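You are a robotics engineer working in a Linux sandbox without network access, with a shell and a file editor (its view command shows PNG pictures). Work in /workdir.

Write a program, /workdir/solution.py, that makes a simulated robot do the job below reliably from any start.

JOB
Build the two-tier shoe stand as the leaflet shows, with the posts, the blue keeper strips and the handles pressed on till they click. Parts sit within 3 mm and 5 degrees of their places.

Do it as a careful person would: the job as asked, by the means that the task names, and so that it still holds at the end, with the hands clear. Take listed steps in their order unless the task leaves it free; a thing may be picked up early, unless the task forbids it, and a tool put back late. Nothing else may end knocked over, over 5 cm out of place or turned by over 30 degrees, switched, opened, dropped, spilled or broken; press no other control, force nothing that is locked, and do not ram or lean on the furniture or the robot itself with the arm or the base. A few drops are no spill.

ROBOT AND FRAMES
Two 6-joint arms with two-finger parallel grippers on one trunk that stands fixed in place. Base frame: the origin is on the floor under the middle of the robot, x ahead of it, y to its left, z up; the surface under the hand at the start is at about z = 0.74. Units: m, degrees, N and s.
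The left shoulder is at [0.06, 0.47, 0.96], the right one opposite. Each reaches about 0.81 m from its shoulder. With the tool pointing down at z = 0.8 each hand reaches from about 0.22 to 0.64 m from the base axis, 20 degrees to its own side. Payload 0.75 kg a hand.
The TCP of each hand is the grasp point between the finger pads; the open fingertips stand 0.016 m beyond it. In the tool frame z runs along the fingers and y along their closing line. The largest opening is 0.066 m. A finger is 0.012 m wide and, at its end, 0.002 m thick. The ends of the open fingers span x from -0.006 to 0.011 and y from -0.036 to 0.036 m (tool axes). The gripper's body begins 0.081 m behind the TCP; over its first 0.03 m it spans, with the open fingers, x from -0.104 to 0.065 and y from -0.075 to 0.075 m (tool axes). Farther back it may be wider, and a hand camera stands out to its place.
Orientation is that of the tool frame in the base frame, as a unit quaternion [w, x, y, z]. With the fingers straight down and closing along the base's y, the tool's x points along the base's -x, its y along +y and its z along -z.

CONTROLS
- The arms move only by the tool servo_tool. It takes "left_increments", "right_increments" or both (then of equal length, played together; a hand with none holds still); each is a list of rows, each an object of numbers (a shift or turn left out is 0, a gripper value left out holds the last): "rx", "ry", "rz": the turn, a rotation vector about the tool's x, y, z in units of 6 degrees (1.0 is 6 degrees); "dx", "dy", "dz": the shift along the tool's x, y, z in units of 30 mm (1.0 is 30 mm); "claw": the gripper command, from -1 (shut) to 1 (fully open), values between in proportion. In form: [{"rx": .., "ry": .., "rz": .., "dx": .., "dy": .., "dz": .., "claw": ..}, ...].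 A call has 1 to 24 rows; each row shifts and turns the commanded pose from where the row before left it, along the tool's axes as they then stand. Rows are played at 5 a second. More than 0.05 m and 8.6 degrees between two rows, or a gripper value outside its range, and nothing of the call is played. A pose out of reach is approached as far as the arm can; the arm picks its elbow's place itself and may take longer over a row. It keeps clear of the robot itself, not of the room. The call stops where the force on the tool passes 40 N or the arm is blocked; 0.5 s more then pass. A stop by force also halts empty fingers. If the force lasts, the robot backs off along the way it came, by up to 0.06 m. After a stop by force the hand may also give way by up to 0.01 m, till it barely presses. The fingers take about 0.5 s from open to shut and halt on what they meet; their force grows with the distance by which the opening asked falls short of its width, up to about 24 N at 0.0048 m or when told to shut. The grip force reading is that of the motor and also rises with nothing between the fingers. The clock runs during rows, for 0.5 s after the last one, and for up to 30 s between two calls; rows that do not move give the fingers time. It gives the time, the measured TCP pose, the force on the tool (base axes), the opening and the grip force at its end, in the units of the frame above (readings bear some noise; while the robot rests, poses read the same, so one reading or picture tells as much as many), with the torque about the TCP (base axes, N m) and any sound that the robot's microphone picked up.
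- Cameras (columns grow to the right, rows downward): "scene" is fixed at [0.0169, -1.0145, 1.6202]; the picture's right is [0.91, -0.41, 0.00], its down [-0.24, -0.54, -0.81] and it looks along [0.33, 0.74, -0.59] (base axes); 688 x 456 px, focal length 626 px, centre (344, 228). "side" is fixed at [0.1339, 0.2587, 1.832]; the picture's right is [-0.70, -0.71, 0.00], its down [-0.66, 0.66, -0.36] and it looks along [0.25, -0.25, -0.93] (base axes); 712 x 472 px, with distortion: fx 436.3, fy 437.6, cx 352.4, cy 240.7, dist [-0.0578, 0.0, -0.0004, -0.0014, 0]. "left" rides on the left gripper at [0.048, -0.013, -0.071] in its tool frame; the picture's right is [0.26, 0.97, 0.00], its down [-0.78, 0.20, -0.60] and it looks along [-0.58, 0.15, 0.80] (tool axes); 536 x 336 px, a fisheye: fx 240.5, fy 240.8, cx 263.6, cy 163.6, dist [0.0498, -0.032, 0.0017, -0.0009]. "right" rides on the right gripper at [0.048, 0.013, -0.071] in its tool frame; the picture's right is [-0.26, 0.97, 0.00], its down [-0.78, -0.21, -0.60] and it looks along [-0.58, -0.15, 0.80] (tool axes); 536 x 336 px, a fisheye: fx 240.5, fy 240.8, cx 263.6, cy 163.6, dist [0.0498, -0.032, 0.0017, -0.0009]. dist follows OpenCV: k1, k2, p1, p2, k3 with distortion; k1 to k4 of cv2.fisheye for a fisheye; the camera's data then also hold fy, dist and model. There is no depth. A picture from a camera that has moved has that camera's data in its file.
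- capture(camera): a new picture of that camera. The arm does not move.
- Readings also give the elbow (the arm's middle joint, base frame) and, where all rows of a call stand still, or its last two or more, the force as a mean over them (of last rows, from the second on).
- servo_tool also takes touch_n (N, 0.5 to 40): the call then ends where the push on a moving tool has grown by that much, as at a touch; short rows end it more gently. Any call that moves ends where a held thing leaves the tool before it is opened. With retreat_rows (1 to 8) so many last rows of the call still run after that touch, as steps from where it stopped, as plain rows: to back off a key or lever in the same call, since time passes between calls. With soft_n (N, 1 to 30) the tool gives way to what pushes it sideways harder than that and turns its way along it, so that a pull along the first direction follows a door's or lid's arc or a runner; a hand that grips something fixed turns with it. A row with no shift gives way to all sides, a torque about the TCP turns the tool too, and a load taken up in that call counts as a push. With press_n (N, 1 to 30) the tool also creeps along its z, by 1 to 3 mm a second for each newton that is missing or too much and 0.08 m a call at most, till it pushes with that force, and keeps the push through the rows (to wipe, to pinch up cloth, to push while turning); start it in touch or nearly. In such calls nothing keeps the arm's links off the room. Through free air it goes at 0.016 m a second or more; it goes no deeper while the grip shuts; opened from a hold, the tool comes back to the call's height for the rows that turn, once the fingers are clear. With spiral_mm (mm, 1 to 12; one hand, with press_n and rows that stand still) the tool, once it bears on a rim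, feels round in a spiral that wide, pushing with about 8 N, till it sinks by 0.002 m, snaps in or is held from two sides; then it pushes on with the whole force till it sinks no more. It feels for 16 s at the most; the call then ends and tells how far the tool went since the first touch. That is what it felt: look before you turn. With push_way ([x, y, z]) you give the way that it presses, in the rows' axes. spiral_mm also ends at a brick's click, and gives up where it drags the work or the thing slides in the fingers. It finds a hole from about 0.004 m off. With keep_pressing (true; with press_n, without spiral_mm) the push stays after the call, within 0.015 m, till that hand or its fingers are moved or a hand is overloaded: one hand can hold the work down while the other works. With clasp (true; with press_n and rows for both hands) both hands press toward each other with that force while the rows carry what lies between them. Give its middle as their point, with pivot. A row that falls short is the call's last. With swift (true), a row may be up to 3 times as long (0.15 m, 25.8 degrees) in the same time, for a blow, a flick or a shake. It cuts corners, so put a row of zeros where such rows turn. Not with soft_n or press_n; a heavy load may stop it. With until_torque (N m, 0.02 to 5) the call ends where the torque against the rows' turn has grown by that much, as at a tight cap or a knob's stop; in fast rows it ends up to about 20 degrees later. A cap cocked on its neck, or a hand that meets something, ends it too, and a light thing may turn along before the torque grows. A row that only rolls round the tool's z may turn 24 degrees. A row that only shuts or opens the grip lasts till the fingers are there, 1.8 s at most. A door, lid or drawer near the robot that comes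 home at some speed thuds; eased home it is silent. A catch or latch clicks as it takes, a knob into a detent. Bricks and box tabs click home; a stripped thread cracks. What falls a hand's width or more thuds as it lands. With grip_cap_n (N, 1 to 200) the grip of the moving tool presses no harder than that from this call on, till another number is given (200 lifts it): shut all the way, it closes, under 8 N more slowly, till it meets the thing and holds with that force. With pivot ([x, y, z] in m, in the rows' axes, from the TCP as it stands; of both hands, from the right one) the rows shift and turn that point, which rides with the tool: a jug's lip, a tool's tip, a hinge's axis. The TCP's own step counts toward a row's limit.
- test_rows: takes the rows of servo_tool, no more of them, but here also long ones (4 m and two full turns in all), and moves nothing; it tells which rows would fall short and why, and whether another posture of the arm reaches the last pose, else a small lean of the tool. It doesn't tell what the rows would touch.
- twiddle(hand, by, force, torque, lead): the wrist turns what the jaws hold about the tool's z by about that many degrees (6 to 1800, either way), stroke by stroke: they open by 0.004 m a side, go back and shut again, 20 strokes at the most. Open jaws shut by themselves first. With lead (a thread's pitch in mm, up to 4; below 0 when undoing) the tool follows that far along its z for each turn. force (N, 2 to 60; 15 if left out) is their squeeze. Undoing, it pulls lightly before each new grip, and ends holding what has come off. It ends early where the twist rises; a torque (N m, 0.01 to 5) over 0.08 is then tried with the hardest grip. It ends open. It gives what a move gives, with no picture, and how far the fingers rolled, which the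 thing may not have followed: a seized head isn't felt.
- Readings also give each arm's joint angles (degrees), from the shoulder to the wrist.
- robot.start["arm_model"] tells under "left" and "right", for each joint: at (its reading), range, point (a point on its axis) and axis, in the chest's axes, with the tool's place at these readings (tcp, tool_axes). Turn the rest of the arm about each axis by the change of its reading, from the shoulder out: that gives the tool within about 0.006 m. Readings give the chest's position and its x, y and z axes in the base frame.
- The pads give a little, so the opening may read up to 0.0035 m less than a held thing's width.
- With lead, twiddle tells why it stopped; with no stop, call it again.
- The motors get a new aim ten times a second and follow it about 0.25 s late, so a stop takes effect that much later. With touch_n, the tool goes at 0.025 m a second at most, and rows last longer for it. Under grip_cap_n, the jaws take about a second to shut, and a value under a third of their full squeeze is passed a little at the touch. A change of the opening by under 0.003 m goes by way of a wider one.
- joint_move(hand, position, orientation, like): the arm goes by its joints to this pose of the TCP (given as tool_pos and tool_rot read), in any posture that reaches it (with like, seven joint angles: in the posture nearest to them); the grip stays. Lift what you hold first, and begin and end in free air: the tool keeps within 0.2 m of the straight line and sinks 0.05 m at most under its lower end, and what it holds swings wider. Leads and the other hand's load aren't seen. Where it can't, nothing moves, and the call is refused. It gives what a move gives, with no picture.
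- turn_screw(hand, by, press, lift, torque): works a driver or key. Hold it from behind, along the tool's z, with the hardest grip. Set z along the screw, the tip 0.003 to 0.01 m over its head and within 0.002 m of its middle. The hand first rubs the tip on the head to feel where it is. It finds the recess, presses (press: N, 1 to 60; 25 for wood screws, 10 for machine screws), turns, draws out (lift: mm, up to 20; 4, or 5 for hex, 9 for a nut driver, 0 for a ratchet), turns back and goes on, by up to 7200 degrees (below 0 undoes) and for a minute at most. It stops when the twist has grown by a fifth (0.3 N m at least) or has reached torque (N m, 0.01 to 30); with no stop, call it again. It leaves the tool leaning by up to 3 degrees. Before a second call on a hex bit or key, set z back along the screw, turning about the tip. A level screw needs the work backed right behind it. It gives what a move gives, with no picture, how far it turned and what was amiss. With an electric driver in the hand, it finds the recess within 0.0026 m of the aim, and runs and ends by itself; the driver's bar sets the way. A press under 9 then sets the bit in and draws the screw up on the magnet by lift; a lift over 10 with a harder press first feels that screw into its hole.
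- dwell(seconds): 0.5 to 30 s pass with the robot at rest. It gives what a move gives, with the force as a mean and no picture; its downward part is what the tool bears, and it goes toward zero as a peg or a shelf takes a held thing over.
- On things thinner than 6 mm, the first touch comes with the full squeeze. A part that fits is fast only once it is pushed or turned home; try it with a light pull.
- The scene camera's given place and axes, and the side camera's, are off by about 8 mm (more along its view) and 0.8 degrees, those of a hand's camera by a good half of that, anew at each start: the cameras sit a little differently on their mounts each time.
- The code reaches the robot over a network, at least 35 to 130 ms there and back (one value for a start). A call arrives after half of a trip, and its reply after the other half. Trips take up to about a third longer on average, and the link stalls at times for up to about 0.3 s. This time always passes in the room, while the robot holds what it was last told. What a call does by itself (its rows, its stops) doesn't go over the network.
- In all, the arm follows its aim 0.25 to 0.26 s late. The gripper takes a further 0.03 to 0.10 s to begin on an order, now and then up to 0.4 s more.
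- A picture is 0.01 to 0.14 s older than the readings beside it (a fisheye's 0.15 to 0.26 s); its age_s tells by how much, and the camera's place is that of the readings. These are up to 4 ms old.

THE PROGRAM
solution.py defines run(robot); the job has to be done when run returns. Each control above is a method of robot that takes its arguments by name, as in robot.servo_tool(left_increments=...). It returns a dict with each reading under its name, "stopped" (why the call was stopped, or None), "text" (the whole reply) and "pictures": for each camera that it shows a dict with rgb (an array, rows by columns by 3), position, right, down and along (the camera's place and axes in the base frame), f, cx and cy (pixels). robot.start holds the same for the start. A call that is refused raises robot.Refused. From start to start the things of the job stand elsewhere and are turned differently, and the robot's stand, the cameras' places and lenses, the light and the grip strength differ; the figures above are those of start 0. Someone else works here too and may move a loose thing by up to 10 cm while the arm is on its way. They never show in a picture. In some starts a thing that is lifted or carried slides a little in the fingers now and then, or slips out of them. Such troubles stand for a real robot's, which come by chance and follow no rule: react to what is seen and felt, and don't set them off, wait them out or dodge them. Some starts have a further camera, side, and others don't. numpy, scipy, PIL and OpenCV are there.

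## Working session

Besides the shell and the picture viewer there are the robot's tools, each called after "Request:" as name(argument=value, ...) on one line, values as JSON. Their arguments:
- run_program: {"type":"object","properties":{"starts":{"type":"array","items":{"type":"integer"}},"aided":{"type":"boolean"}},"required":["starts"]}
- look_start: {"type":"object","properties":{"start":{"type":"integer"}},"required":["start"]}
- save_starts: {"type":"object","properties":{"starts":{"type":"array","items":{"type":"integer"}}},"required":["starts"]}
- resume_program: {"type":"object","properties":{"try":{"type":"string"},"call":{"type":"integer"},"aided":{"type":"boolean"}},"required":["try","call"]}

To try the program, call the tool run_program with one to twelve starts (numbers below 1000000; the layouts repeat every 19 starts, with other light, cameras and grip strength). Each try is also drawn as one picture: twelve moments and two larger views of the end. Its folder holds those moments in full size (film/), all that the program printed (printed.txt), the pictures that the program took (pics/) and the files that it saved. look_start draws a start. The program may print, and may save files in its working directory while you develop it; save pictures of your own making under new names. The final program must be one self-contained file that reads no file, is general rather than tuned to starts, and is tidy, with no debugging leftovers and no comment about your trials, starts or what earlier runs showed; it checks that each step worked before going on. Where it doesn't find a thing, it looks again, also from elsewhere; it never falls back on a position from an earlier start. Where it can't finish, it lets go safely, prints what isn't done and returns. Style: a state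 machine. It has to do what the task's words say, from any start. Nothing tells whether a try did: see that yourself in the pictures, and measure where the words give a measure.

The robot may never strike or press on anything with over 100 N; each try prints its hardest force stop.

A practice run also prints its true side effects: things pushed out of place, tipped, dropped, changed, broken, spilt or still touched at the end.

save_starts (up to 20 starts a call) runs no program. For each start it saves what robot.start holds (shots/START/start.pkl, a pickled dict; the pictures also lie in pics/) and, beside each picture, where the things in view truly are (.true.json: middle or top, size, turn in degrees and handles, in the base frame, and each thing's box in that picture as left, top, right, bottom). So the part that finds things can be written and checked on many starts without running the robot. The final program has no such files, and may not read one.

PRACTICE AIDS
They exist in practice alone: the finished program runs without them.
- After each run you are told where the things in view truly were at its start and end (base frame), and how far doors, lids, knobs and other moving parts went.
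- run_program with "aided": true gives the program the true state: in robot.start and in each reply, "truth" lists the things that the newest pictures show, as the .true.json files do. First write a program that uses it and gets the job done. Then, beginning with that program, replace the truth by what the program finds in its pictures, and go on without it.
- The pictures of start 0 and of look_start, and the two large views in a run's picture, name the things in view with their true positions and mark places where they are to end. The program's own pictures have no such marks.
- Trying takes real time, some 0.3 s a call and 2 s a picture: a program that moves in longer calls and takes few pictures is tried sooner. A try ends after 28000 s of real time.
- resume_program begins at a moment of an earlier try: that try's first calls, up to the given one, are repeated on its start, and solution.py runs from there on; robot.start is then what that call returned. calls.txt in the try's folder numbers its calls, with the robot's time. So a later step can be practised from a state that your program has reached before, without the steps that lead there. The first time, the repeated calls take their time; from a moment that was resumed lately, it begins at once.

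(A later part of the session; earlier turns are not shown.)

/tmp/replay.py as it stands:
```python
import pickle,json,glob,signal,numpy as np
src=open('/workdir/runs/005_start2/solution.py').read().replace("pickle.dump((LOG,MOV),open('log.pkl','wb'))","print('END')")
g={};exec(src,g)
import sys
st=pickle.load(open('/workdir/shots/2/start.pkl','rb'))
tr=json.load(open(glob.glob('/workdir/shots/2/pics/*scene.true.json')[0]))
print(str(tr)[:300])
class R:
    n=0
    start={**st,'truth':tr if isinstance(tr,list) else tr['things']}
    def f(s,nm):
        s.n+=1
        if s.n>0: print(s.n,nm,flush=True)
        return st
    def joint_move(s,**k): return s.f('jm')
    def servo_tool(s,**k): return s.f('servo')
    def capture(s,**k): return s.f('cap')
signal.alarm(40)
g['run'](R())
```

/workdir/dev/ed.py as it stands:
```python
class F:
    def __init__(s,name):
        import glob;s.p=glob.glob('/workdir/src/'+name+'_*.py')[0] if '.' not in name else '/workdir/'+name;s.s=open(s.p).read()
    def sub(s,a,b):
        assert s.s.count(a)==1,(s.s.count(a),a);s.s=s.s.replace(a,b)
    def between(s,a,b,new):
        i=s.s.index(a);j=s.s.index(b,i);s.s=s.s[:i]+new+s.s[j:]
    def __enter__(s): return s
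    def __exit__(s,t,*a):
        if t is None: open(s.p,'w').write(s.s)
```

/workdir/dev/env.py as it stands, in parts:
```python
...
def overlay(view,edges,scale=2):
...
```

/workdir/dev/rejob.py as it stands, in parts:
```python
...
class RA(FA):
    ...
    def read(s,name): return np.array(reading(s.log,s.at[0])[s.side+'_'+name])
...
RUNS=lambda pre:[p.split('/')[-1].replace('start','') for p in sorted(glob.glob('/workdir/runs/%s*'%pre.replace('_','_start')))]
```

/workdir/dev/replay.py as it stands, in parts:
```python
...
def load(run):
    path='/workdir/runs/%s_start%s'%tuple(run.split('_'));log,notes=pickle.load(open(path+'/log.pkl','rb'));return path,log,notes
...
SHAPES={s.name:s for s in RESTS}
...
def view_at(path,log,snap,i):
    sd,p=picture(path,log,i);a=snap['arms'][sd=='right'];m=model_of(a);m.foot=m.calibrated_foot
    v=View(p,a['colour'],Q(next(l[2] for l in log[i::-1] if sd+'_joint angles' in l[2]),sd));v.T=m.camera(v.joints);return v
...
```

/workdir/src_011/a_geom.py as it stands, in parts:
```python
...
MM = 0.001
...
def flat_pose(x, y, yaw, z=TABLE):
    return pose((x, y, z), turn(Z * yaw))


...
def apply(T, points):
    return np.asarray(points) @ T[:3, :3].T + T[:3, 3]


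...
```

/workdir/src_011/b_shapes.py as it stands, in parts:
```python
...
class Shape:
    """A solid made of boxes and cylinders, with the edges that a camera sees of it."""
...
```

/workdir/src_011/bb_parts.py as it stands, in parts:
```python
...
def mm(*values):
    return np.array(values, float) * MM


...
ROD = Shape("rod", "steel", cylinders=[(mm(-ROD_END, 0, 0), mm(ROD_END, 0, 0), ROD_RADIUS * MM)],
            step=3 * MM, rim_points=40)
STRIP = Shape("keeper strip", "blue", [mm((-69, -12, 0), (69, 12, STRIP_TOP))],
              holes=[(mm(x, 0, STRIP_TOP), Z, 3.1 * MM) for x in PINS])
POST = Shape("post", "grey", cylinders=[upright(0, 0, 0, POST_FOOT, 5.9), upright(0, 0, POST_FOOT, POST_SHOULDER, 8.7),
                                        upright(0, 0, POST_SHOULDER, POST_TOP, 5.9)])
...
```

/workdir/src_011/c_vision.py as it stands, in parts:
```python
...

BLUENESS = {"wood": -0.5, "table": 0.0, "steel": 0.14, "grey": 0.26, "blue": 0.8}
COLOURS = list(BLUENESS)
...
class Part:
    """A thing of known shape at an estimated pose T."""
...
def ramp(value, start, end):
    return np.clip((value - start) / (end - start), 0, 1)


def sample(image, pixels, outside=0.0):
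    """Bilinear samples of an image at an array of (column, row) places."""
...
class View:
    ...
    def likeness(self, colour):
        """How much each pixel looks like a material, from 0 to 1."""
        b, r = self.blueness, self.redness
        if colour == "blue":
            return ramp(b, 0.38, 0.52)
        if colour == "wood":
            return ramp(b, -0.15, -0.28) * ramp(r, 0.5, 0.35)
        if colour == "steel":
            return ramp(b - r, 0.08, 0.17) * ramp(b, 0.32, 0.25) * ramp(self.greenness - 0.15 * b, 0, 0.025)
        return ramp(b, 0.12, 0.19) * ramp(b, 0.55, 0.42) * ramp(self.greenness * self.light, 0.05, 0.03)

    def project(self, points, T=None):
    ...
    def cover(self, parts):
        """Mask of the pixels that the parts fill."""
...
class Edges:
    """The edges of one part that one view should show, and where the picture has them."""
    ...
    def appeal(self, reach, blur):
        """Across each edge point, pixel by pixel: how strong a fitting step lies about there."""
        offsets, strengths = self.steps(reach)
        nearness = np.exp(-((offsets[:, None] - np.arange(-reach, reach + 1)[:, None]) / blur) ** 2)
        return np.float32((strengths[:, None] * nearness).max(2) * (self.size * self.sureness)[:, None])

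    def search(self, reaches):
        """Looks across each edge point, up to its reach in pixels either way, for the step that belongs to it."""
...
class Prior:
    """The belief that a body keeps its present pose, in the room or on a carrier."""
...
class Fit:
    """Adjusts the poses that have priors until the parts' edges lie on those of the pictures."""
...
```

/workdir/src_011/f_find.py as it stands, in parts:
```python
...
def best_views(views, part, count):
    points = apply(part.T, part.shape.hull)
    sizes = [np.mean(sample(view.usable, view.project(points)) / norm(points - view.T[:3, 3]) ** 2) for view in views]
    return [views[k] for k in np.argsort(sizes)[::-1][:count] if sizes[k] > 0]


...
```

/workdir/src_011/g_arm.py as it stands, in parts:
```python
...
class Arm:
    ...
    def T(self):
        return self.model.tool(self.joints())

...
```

View /workdir/v/m.png

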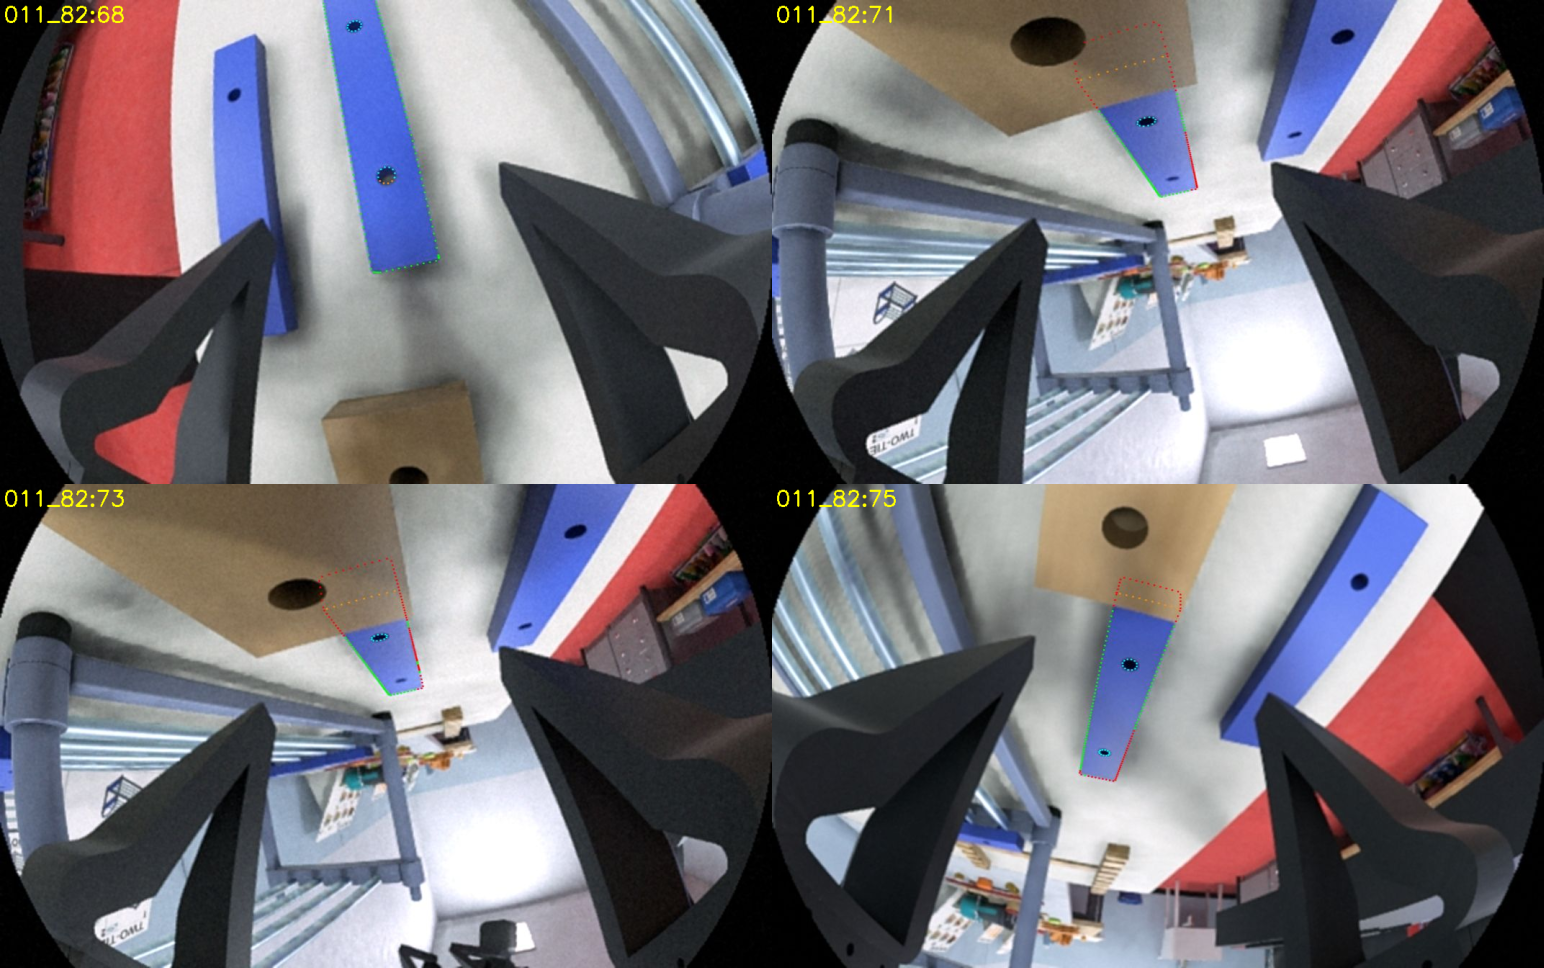

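```bash
cd /workdir; cat dev/dimfit.py dev/pshapes.py; python3 - <<'E'
import json
print(sorted({t['name'] for s in (0,6,11) for c in ('scene','left','right') for t in json.load(open(f'/workdir/shots/{s}/pics/000_{c}.true.json'))['things']}))
E
cat > /tmp/h.py <<'E'
exec(open('/workdir/dev/rejob.py').read())
tiles=[]
for run in ['011_82','011_79','011_78']:
    path,log,notes=load(run);s=notes[0][2]
    views=[view_at(path,log,s,i) for i in range(3,notes[0][0]) if log[i][0]=='capture']
    parts=[Part(SHAPES[n],T) for n,T in s['parts']]
    for sh in (POST,ROD):
        p=[p for p in parts if p.shape is sh][0]
        for v in best_views(views,p,2 if sh is POST else 1): tiles.append(np.clip(v.rgb*200,0,255).astype(np.uint8))
cv2.imwrite('/workdir/v/m.png',np.vstack([np.hstack(tiles[i:i+3]) for i in range(0,len(tiles),3)])[...,::-1])
E
python3 /tmp/h.py
```

```text
from scipy.spatial import cKDTree
def dimstep(D,keys,fits,sig=2.0,width=0.6):
    """one Gauss-Newton step on the dimensions, poses marginalised"""
    S0=make(D);SS=[make({**D,k:D[k]+1e-3}) for k in keys]
    n=len(keys);N=np.eye(n)/sig**2;G=np.zeros(n)
    for f in fits:
        m=6*len(f.bodies);B=np.zeros((m,n));C=np.zeros((n,n));g=np.zeros(n)
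        f._improve(width);f._improve(width)
        for e in f.edges:
            miss,bp,bv=e.linearised();w=e.trust/(1+(miss/width)**2)**2/(2*width)**2
            eye=apply(inverse(e.part.T),e.eye);nm=e.part.shape.name
            eye=e.eye_local
            J=np.zeros((len(miss),n))
            key=np.c_[e.point,e.out*1e-4]
            for j,S in enumerate(SS):
                a,b=S[nm],S0[nm]
                if a.edges.shape==b.edges.shape and a.spine.shape==b.spine.shape and np.array_equal(a.edges,b.edges) and np.array_equal(a.spine,b.spine): continue
                o=S[nm].outline(eye);d,i=cKDTree(np.c_[o[0],o[2]*1e-4]).query(key)
                dp=(o[0][i]-e.point)/1e-3;dp[d>5e-6]=0
                J[:,j]=(bp[:,:3]*(dp@e.part.T[:3,:3].T)).sum(1)
            h=w*(e.polarity!=0);WJ=J*w[:,None]-np.outer(h,h@J)/(h.sum()+HALO**-2)
            for body,sl in ((e.part,bp),(e.view,bv)):
                if body in f.bodies: B[f._slot(body)]+=sl.T@WJ
            C+=J.T@WJ;g+=WJ.T@miss
        N+=C-B.T@f.covariance@B;G+=g
    st=-np.linalg.solve(N,G);sd=np.sqrt(np.diag(np.linalg.inv(N)))
    return {**D,**{k:D[k]+np.clip(s,-2,2) for k,s in zip(keys,st)}},dict(zip(keys,sd))
_oi=Edges.__init__
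def _ni(self,view,part,scene):
    self.eye=view.T[:3,3].copy();self.eye_local=apply(inverse(part.T),self.eye);_oi(self,view,part,scene)
Edges.__init__=_ni
D=dict(sx=90,sy=155,ring_r=12,ring_h=24,bar_w=11,bar_h=22,bar_lo=0,wall=8,floor=11,notch=5.75,n1=18,n2=54,pin_x=36,pin_y=0,pin_r=2.5,pin_h=28,bar_end=80,lift=10,
       fring_lo=5,fring_h=34,fbar_lo=10,rail_x=90,rail_w=5,rail_lo=10,rail_hi=20,foot_r=11,
       st_l=70,st_w=11,st_h=8,st_hole=3.2,st_hx=36,
       post_r=9,sp_r=6,post_a=18,post_b=142,post_h=183.6,
       h_r=9,h_sock=24,h_sr=12,h_z0=24,h_b=66,h_a=90,rod_r=5,rod_l=162)
D.update(ring_r=11.6,bar_w=12,bar_h=21,wall=8,floor=10,notch=5.7,pin_r=2.7,pin_h=28,lift=10,fring_h=36.5,ring_h=26.5,fring_lo=10,fbar_lo=11,bar_lo=1,rail_w=5.6,rail_lo=12.4,rail_hi=22,bar_end=82)
def make(D):
    d=type('d',(),{k:v*MM for k,v in D.items()})
    def side(y0,z0,s,lo):
        B=[[(-d.bar_end,y0-d.bar_w,lo),(d.bar_end,y0+d.bar_w,z0+d.floor)],[(-d.bar_end,y0+s*d.wall,z0+d.floor),(d.bar_end,y0+s*d.bar_w,z0+d.bar_h)]]
        e=[-d.bar_end]+[n+k*d.notch for n in (-d.n2,-d.n1,d.n1,d.n2) for k in (-1,1)]+[d.bar_end]
        B+=[[(a,y0-s*d.bar_w,z0+d.floor),(b,y0+s*d.wall,z0+d.bar_h)] for a,b in zip(e[::2],e[1::2])]
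        C=[((k*d.pin_x,y0+s*d.pin_y,z0+d.bar_h),(k*d.pin_x,y0+s*d.pin_y,z0+d.pin_h),d.pin_r) for k in (-1,1)]
        return B,C
    S={}
    B,C=side(0,0,1,d.bar_lo)
    S['bar']=Shape('bar','grey',B,C+[((k*d.sx,0,0),(k*d.sx,0,d.ring_h),d.ring_r) for k in (-1,1)])
    B1,C1=side(d.sy,d.lift,1,d.fbar_lo);B2,C2=side(-d.sy,d.lift,-1,d.fbar_lo)
    rails=[[(k*d.rail_x-d.rail_w,-d.sy,d.rail_lo),(k*d.rail_x+d.rail_w,d.sy,d.rail_hi)] for k in (-1,1)]
    S['frame']=Shape('frame','grey',B1+B2+rails,C1+C2+[((k*d.sx,l*d.sy,d.fring_lo),(k*d.sx,l*d.sy,d.fring_h),d.ring_r) for k in (-1,1) for l in (-1,1)],step=3*MM)
    S['strip']=Shape('strip','blue',[[(-d.st_l,-d.st_w,0),(d.st_l,d.st_w,d.st_h)]],holes=[(np.array([k*d.st_hx,0,d.st_h]),Z,d.st_hole) for k in (-1,1)])
    S['post']=Shape('post','grey',cylinders=[(Z*0,Z*d.post_a,d.sp_r),(Z*d.post_a,Z*d.post_b,d.post_r),(Z*d.post_b,Z*d.post_h,d.sp_r)])
    t=np.linspace(0,np.pi,25)
    S['handle']=Shape('handle','grey',cylinders=[((k*d.sx,0,0),(k*d.sx,0,d.h_sock),d.h_sr) for k in (-1,1)],tube=(np.c_[d.h_a*np.cos(t),0*t,d.h_z0+d.h_b*np.sin(t)],d.h_r))
    S['rod']=Shape('rod','steel',cylinders=[(-X*d.rod_l,X*d.rod_l,d.rod_r)],step=3*MM)
    return S
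D.update(st_l=69,st_w=12,st_h=12.6,st_hole=3.1,post_r=8.7,sp_r=5.9,post_b=139,post_h=183.2,h_r=7.7,h_sock=27,h_z0=29.5,h_b=62.4,h_sr=11.6,ring_r=11.8,ring_h=26,bar_h=20.7,bar_lo=1.2,fring_h=36.2,rail_w=5.9,rail_hi=22,rail_lo=12,lift=10.3,fbar_lo=11,fring_lo=5)
['arched handle', 'corner post', 'notched side bar', 'stand base frame', 'steel rod']
```

View /workdir/v/m.png

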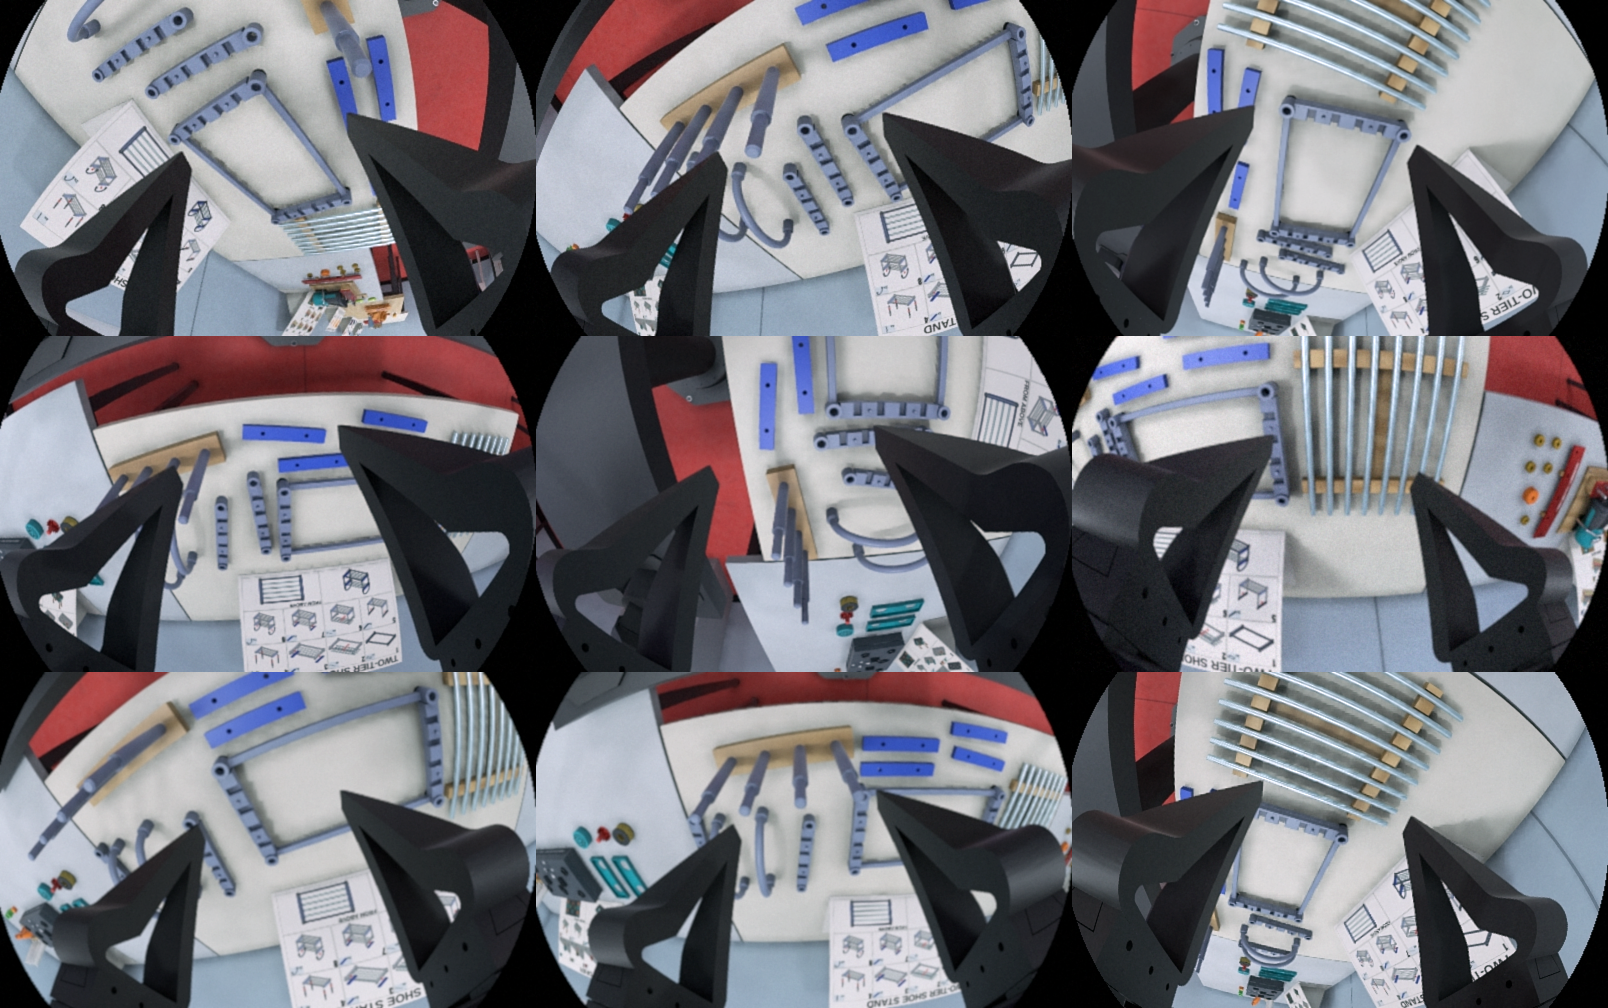

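```bash
cd /workdir; export OMP_NUM_THREADS=1 OPENBLAS_NUM_THREADS=1; cat > /tmp/h.py <<'E'
exec(open('/workdir/dev/rejob.py').read())
tiles=[]
for run in ['011_82','011_79']:
    path,log,notes=load(run);s=notes[0][2]
    parts=[Part(SHAPES[n],T) for n,T in s['parts']]
    k0=[n[0] for n in notes if n[2]['slot']=='upper right keeper strip'][0]
    views=[view_at(path,log,s,i) for i in list(range(3,notes[0][0]))+list(range(k0,len(log))) if log[i][0]=='capture']
    P=np.array([p.T[:3,3] for p in parts if p.shape is POST]);w=np.linalg.eigh(np.cov(P[:,:2].T))[1][:,1];TH=flat_pose(*P.mean(0)[:2],np.arctan2(w[1],w[0]))
    P=np.array([p.T[:3,3] for p in parts if p.shape is ROD]);w=np.linalg.eigh(np.cov(P[:,:2].T))[1][:,1];TR=flat_pose(*P.mean(0)[:2],np.arctan2(w[1],w[0]))
    likes=[v.likeness('wood') for v in views]
    masks=[v.usable*(1-v.cover(parts)) if k<16 else v.usable for k,v in enumerate(views)]
    def vote(T,g):
        a=b=0.0
        for v,l,m in zip(views,likes,masks):
            px=v.project(apply(T,g));a=a+sample(l*m,px);b=b+sample(m,px)
        return a/(b+.01)
    def plane(xs,ys,zs): return np.stack(np.meshgrid(xs,ys,zs,indexing='ij'),-1).squeeze()*MM
    r=np.arange(-160,160,1.)
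    row=[vote(TH,plane(r,r[100:220],[20.])),vote(TH,plane(r,[0.],np.arange(-10,70.))),vote(TR,plane(r,r,[4.])),vote(TR,plane(r,r,[16.])),vote(TR,plane(r,[100.],np.arange(-10,70.))),vote(TR,plane([0.],r,np.arange(-10,70.)))]
    im=(np.hstack(row)**3*255).astype(np.uint8);tiles.append(im)
    print(run,'holder x',r[row[0][:,60]>.8][[0,-1]],'y',r[100:220][row[0][160]>.8][[0,-1]],'z',[int(np.arange(-10,70)[row[1][i]>.85].max()) for i in (60,105,160,215,260)])
    print('rack x',r[row[2][:,250:270].max(1)>.8][[0,-1]],'y',r[row[2][100]>.8],'bar',r[row[2][:,160]>.8][[0,-1]])
cv2.imwrite('/workdir/v/m.png',cv2.resize(np.vstack(tiles),None,fx=1.5,fy=1.5))
E
python3 /tmp/h.py
```

```text
Traceback (most recent call last):
  File "/tmp/h.py", line 21, in <module>
    print(run,'holder x',r[row[0][:,60]>.8][[0,-1]],'y',r[100:220][row[0][160]>.8][[0,-1]],'z',[int(np.arange(-10,70)[row[1][i]>.85].max()) for i in (60,105,160,215,260)])
                                                                                                    ~~~~~~~~~~~~~~~~~~~~~~~~~~~~~~~~~~~~^^
ValueError: zero-size array to reduction operation maximum which has no identity
```

View /workdir/v/m.png

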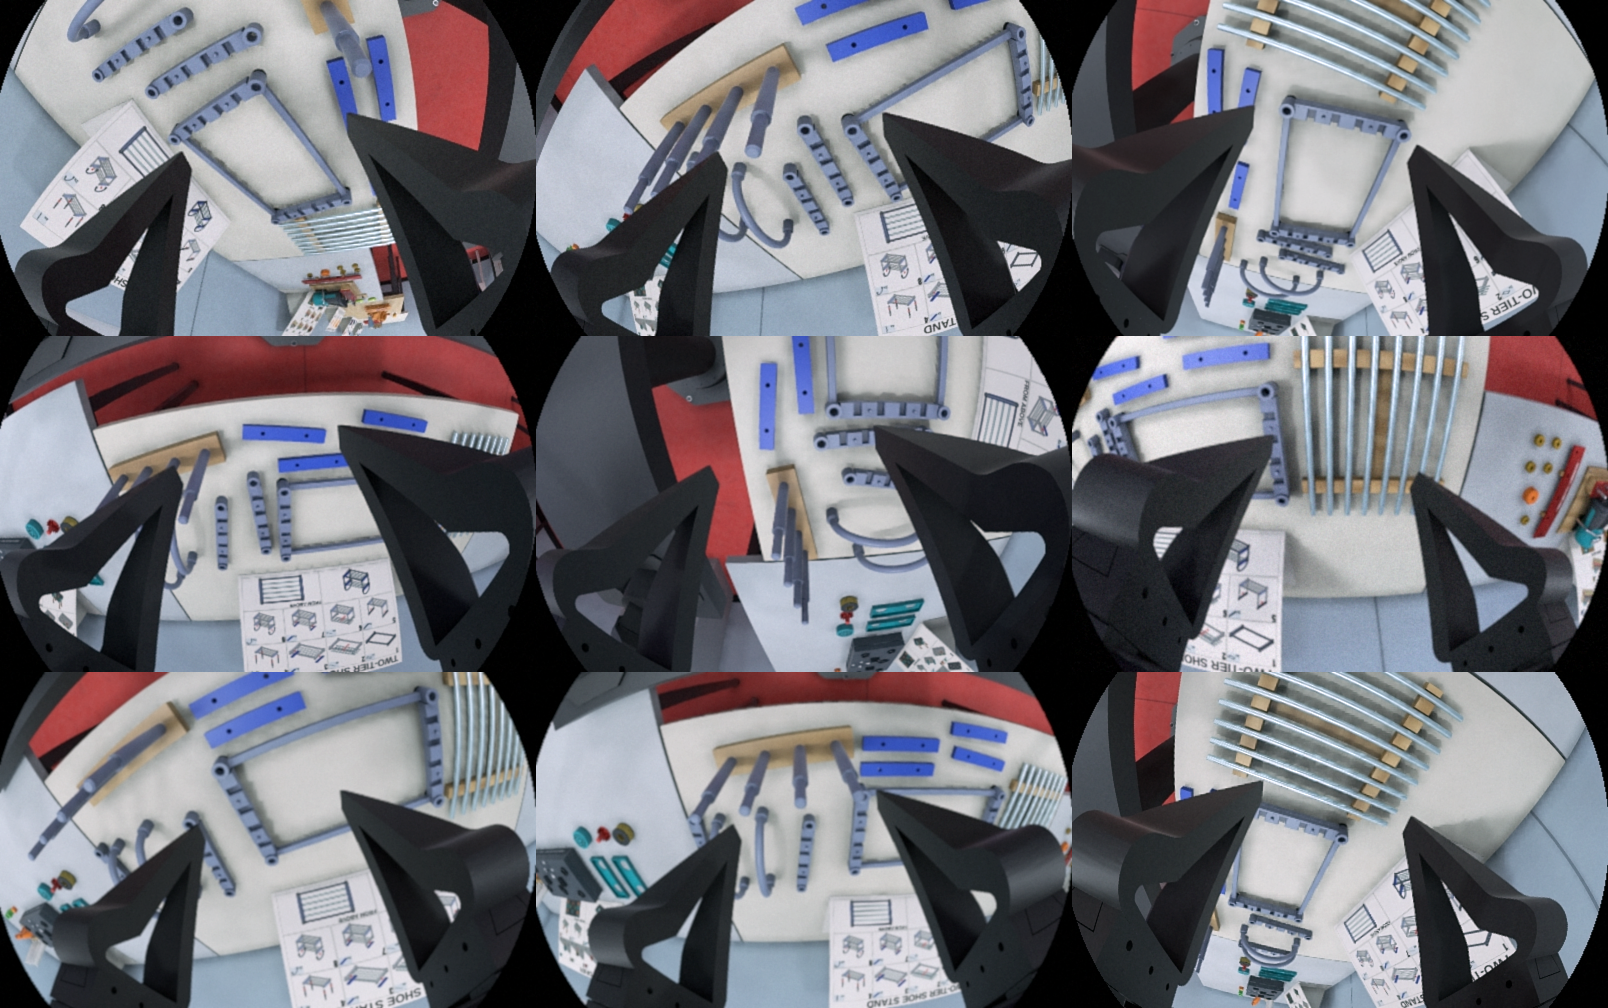

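```bash
cd /workdir; export OMP_NUM_THREADS=1 OPENBLAS_NUM_THREADS=1; sed -i '/^    print(/d' /tmp/h.py; cat >> /tmp/h.py <<'E'
    
E
python3 - <<'E'
s=open('/tmp/h.py').read()
s=s.replace("tiles.append(im)\n","""tiles.append(im)
    d=[110,20,30]
    def merit(d):
        h=Part(Shape('h','wood',[mm((-d[0],-d[1],0),(d[0],d[1],d[2]))]),TH);t=0
        for v in best_views(views,h,8):
            e=Edges(v,h,[h])
            if len(e.point): t+=e.appeal(2,1.5)[:,2].sum()
        return t
    for it in range(2):
        for k in (2,1,0):
            c=[[*d[:k],d[k]+x,*d[k+1:]] for x in range(-8,9)];d=max(c,key=merit)
    print(run,d,merit(d))
""")
open('/tmp/h.py','w').write(s)
E
python3 /tmp/h.py
```

```text
011_82 [112, 13, 39] 30.09714
011_79 [110, 23, 38] 106.012665
```

View /workdir/v/m.png

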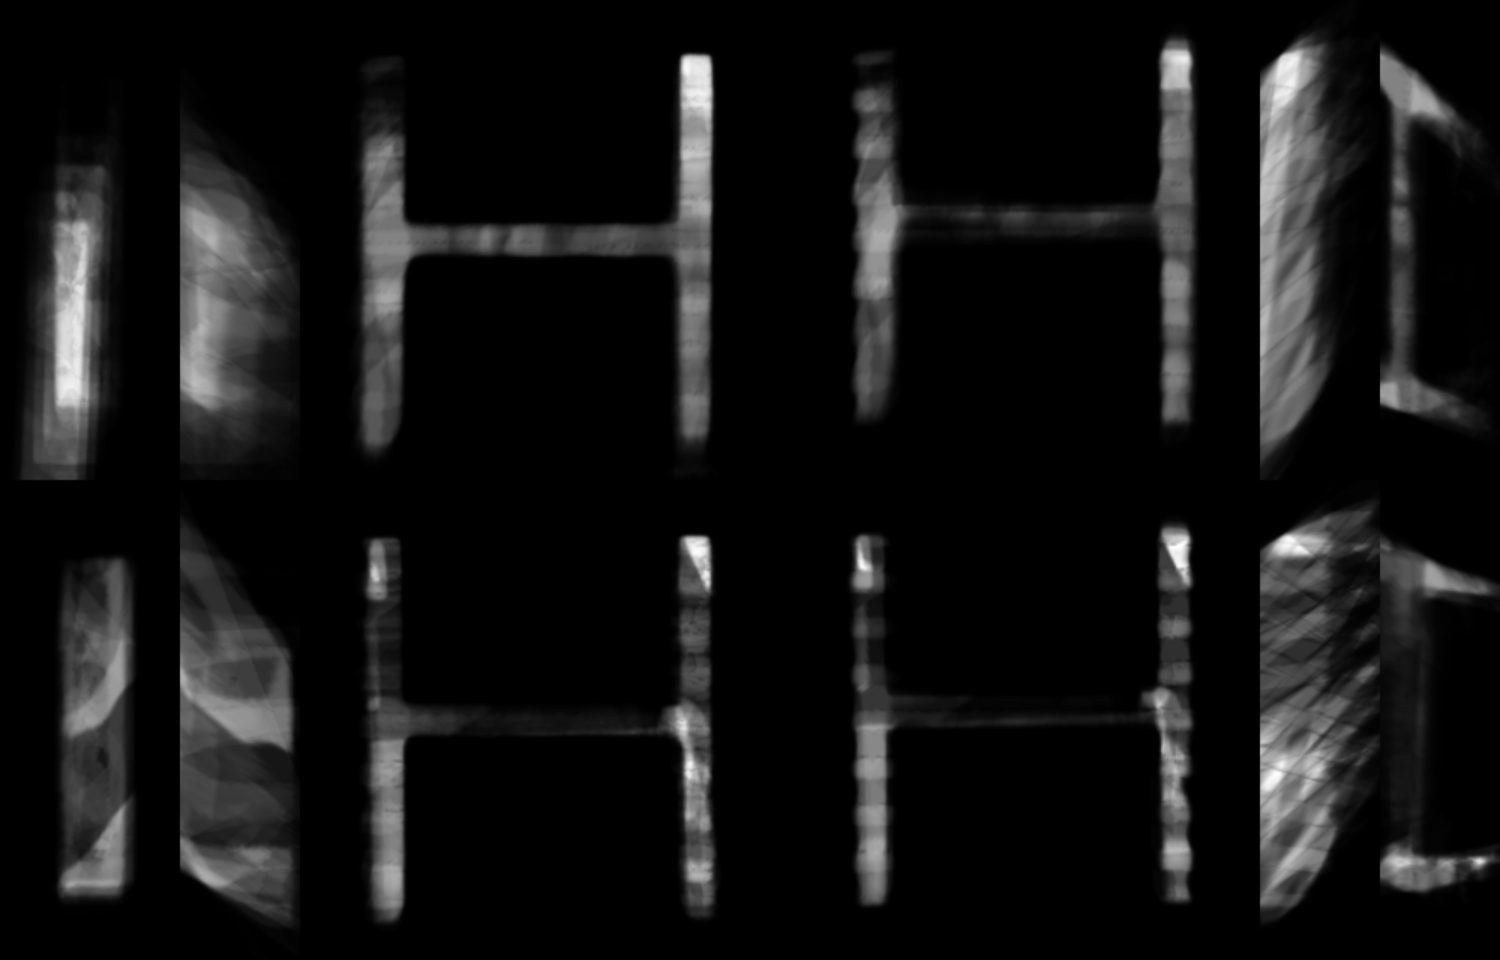

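```bash
cd /workdir; export OMP_NUM_THREADS=1 OPENBLAS_NUM_THREADS=1; cat > /tmp/h2.py <<'E'
exec(open('/workdir/dev/rejob.py').read())
tiles=[]
def axis_pose(parts,sh):
    P=np.array([p.T[:3,3] for p in parts if p.shape is sh]);w=np.linalg.eigh(np.cov(P[:,:2].T))[1][:,1];return flat_pose(*P.mean(0)[:2],np.arctan2(w[1],w[0]))
for run in ['011_82','011_78','011_57','011_83']:
    path,log,notes=load(run);s=notes[0][2]
    parts=[Part(SHAPES[n],T) for n,T in s['parts']];TH=axis_pose(parts,POST)
    views=[view_at(path,log,s,i) for i in range(3,notes[0][0]) if log[i][0]=='capture']
    d=[110,22,36]
    def merit(d):
        h=Part(Shape('h','wood',[mm((-d[0],-d[1],0),(d[0],d[1],d[2]))]),TH);t=0
        for v in best_views(views,h,8):
            e=Edges(v,h,[h]+parts)
            if len(e.point): t+=e.appeal(2,1.5)[:,2].sum()
        return t
    for it in range(2):
        for k in (2,1,0):
            c=[[*d[:k],d[k]+x,*d[k+1:]] for x in range(-5,6)];d=max(c,key=merit)
    print(run,d,merit(d))
    if run=='011_82':
        h=Part(Shape('h','wood',[mm((-d[0],-d[1],0),(d[0],d[1],d[2]))]),TH)
        for a,b in ((3,40),(40,200),(200,300),(300,360),(360,430),(430,503),(508,526),(533,550),(640,662)):
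            ii=[i for i in range(a,b) if log[i][0]=='capture'];vs=[view_at(path,log,s,i) for i in ii]
            v=best_views(vs,h,1)[0];e=Edges(v,h,[h]);e.search(np.full(len(e.point),2));t=overlay(v,[e],1);cv2.putText(t,str(ii[vs.index(v)]),(5,25),0,.8,(255,255,0),2);tiles.append(t)
cv2.imwrite('/workdir/v/m.png',np.vstack([np.hstack(tiles[i:i+3]) for i in range(0,len(tiles),3)])[...,::-1])
E
python3 /tmp/h2.py
```

```text
011_82 [110, 25, 26] 147.14326
011_78 [110, 25, 26] 136.84271
011_57 [109, 25, 27] 145.05548
011_83 [110, 24, 26] 127.18116
```

View /workdir/v/m.png

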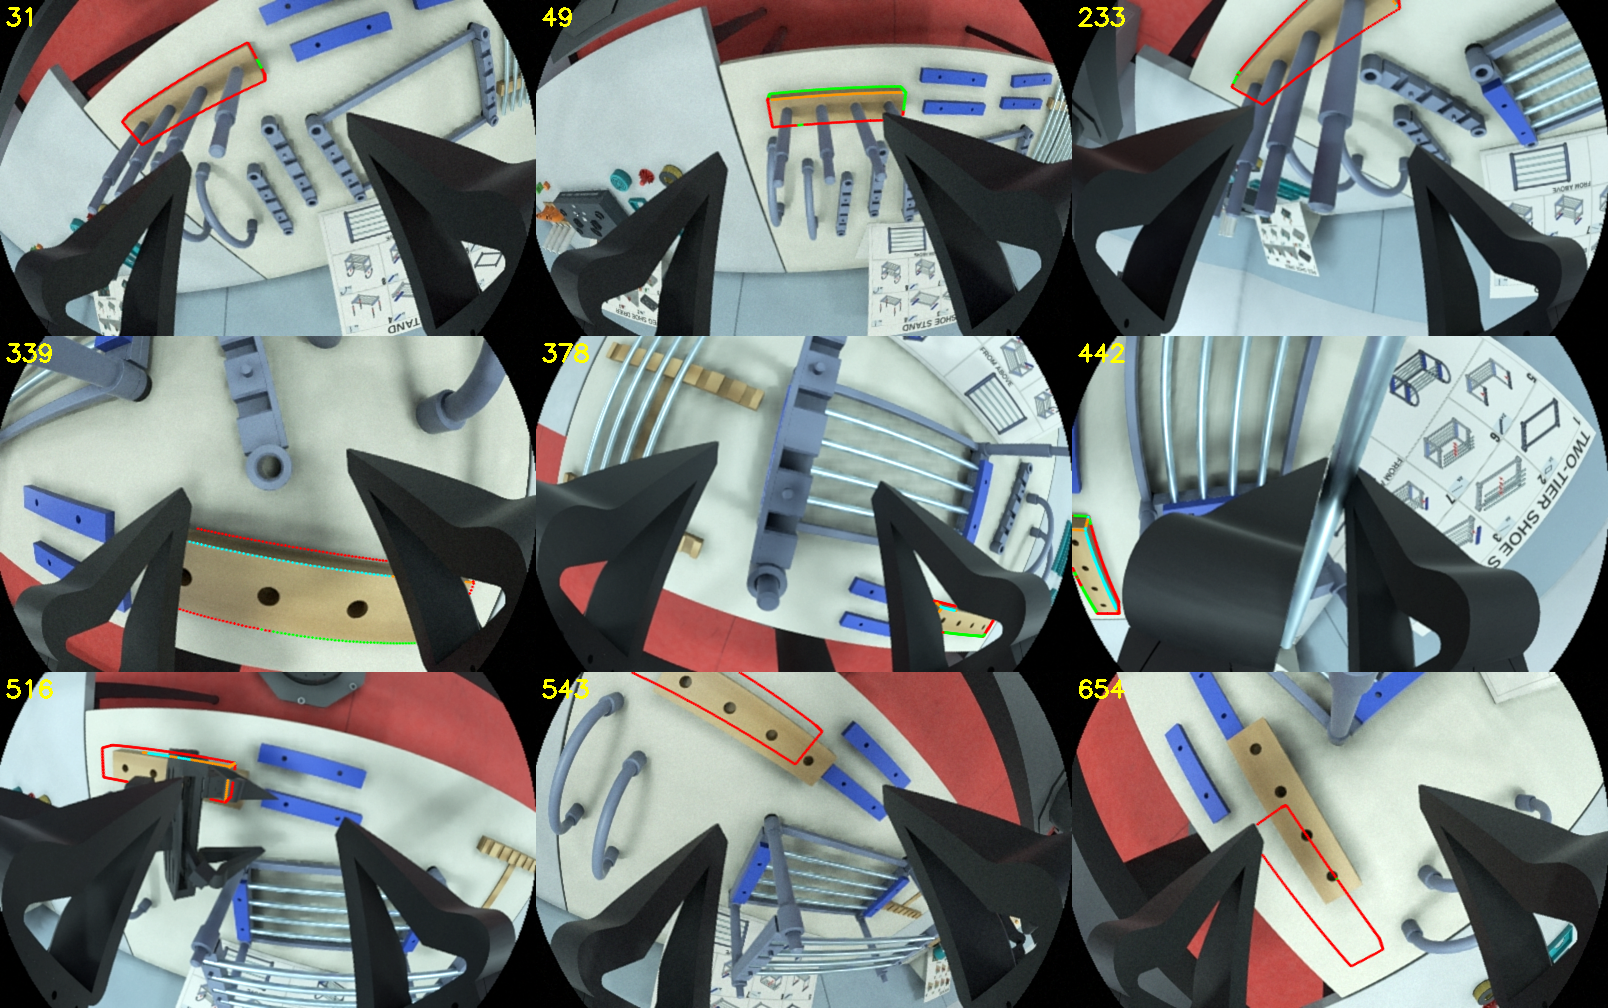

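```bash
cd /workdir; export OMP_NUM_THREADS=1 OPENBLAS_NUM_THREADS=1; cat > /tmp/h3.py <<'E'
exec(open('/workdir/dev/rejob.py').read())
def axis_pose(parts,sh):
    P=np.array([p.T[:3,3] for p in parts if p.shape is sh]);w=np.linalg.eigh(np.cov(P[:,:2].T))[1][:,1];return flat_pose(*P.mean(0)[:2],np.arctan2(w[1],w[0]))
H=Shape('h','wood',[mm((-110,-25,0),(110,25,26))])
for run in RUNS('011'):
    path,log,notes=load(run);s=notes[0][2]
    parts=[Part(SHAPES[n],T) for n,T in s['parts']];h=Part(H,axis_pose(parts,POST))
    views=[view_at(path,log,s,i) for i in range(3,notes[0][0]) if log[i][0]=='capture'];o=[]
    for P,oth in ((h,parts),([p for p in parts if p.shape is STRIP][0],[])):
        B=[];R=[]
        for v in best_views(views,P,6):
            m=(cv2.erode(v.cover([P]),np.ones((7,7)))*(1-cv2.dilate(v.cover(oth),np.ones((3,3))))*v.usable)>0
            B+=list(v.blueness[m]);R+=list(v.redness[m])
        o+=[np.round(np.percentile(B,[3,20,50,80,97]),2),np.round(np.percentile(R,[3,50,97]),2)]
    print(run,*o[:3])
path,log,notes=load('011_82');s=notes[0][2];parts=[Part(SHAPES[n],T) for n,T in s['parts']]
R=Part(Shape('r','wood',[mm((-124,y-10,0),(124,y+10,20)) for y in (-103,103)]+[mm((-10,-103,0),(10,103,8))]),axis_pose(parts,ROD))
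vs=[view_at(path,log,s,i) for i in range(400,len(log)) if log[i][0]=='capture'];tiles=[]
for v in best_views(vs,R,8)[::2]:
    e=Edges(v,R,[R]);e.search(np.full(len(e.point),2));tiles.append(overlay(v,[e],1.5))
cv2.imwrite('/workdir/v/m.png',np.vstack([np.hstack(tiles[i:i+2]) for i in range(0,len(tiles),2)])[...,::-1])
E
python3 /tmp/h3.py
```

```text
011_57 [-0.38 -0.32 -0.28 -0.24 -0.19] [0.09 0.15 0.19] [0.59 0.74 0.86 0.94 0.98]
011_58 [-0.38 -0.31 -0.28 -0.25 -0.21] [0.09 0.13 0.17] [0.54 0.68 0.82 0.9  0.94]
011_62 [-0.36 -0.3  -0.27 -0.23 -0.13] [0.04 0.12 0.16] [0.57 0.75 0.84 0.92 0.97]
011_74 [-0.41 -0.33 -0.29 -0.26 -0.23] [0.1  0.14 0.19] [0.57 0.66 0.84 0.94 0.97]
011_75 [-0.37 -0.3  -0.27 -0.25 -0.22] [0.09 0.12 0.17] [0.45 0.55 0.66 0.84 0.93]
011_78 [-0.38 -0.32 -0.27 -0.23 -0.18] [0.07 0.11 0.16] [0.52 0.6  0.69 0.81 0.96]
011_79 [-0.36 -0.31 -0.28 -0.25 -0.2 ] [0.1  0.14 0.18] [0.58 0.71 0.87 0.96 1.01]
011_80 [-0.37 -0.32 -0.27 -0.22 -0.17] [0.07 0.12 0.17] [0.58 0.79 0.88 0.93 0.97]
011_82 [-0.39 -0.33 -0.28 -0.23 -0.19] [0.09 0.13 0.17] [0.52 0.64 0.78 0.86 0.94]
011_83 [-0.35 -0.3  -0.27 -0.23 -0.18] [0.08 0.12 0.17] [0.51 0.62 0.72 0.84 0.97]
```

View /workdir/v/m.png

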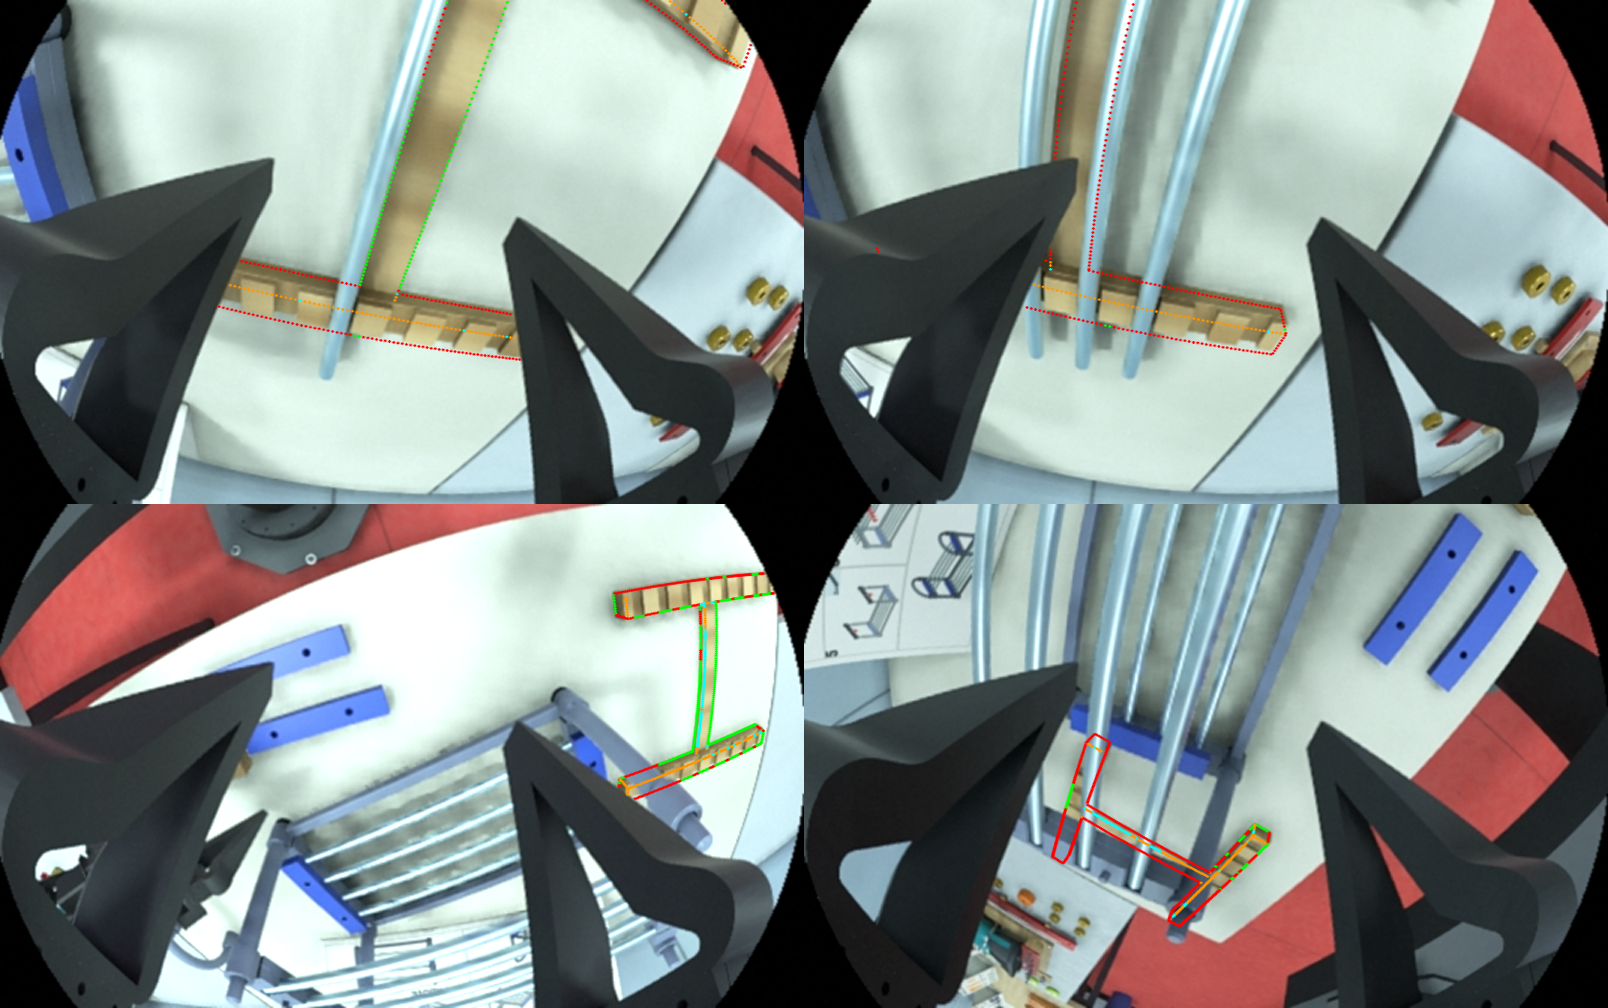

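```bash
cd /workdir; export OMP_NUM_THREADS=1 OPENBLAS_NUM_THREADS=1; python3 - <<'E'
exec(open('dev/ed.py').read())
with F('c') as f:
    f.sub('"wood": -0.5','"wood": -0.28')
    f.sub('ramp(b, -0.15, -0.28) * ramp(r, 0.5, 0.35)','ramp(b, -0.1, -0.18) * ramp(r, 0.35, 0.25)')
E
cat > /tmp/h4.py <<'E'
exec(open('/workdir/dev/rejob.py').read())
def axis_pose(parts,sh):
    P=np.array([p.T[:3,3] for p in parts if p.shape is sh]);w=np.linalg.eigh(np.cov(P[:,:2].T))[1][:,1];return flat_pose(*P.mean(0)[:2],np.arctan2(w[1],w[0]))
def rack(d):
    L,y,w,h,g,cw,ch=d
    cuts=[-L]+[31*(k-3.5)+s for k in range(8) for s in (-g,g)]+[L]
    return Shape('r','wood',[mm((-L,s-w,0),(L,s+w,12)) for s in (-y,y)]+[mm((a,s-w,12),(b,s+w,h)) for s in (-y,y) for a,b in zip(cuts[::2],cuts[1::2])]+[mm((-cw,-y,0),(cw,y,ch))],step=4*MM)
for run in ('011_82','011_57','011_79'):
    path,log,notes=load(run);s=notes[0][2];parts=[Part(SHAPES[n],T) for n,T in s['parts']];T=axis_pose(parts,ROD)
    d=[124,103,10,19,6.5,10,8];vs=[view_at(path,log,s,i) for i in range(400,len(log)) if log[i][0]=='capture'];vs=best_views(vs,Part(rack(d),T),10)
    def merit(d):
        h=Part(rack(d),T);return sum(e.appeal(2,1.5)[:,2].sum() for e in (Edges(v,h,[h]) for v in vs) if len(e.point))
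    for it in range(2):
        for k in range(7): d=max([[*d[:k],d[k]+x,*d[k+1:]] for x in (-2,-1,0,1,2)],key=merit)
        for v in vs: Fit([(v,Part(rack(d),T))],[Prior(v,1,.2)])
    print(run,d,merit(d),flush=True)
E
time python3 /tmp/h4.py
```

```text
011_82 [125, 102, 12, 18, 5.5, 10, 8] 975.35815
011_57 [125, 103, 12, 18, 7.5, 8, 7] 763.5004
011_79 [125, 102, 12, 18, 5.5, 11, 8] 804.22534
real	0m22.538s
user	0m22.088s
sys	0m0.491s
```

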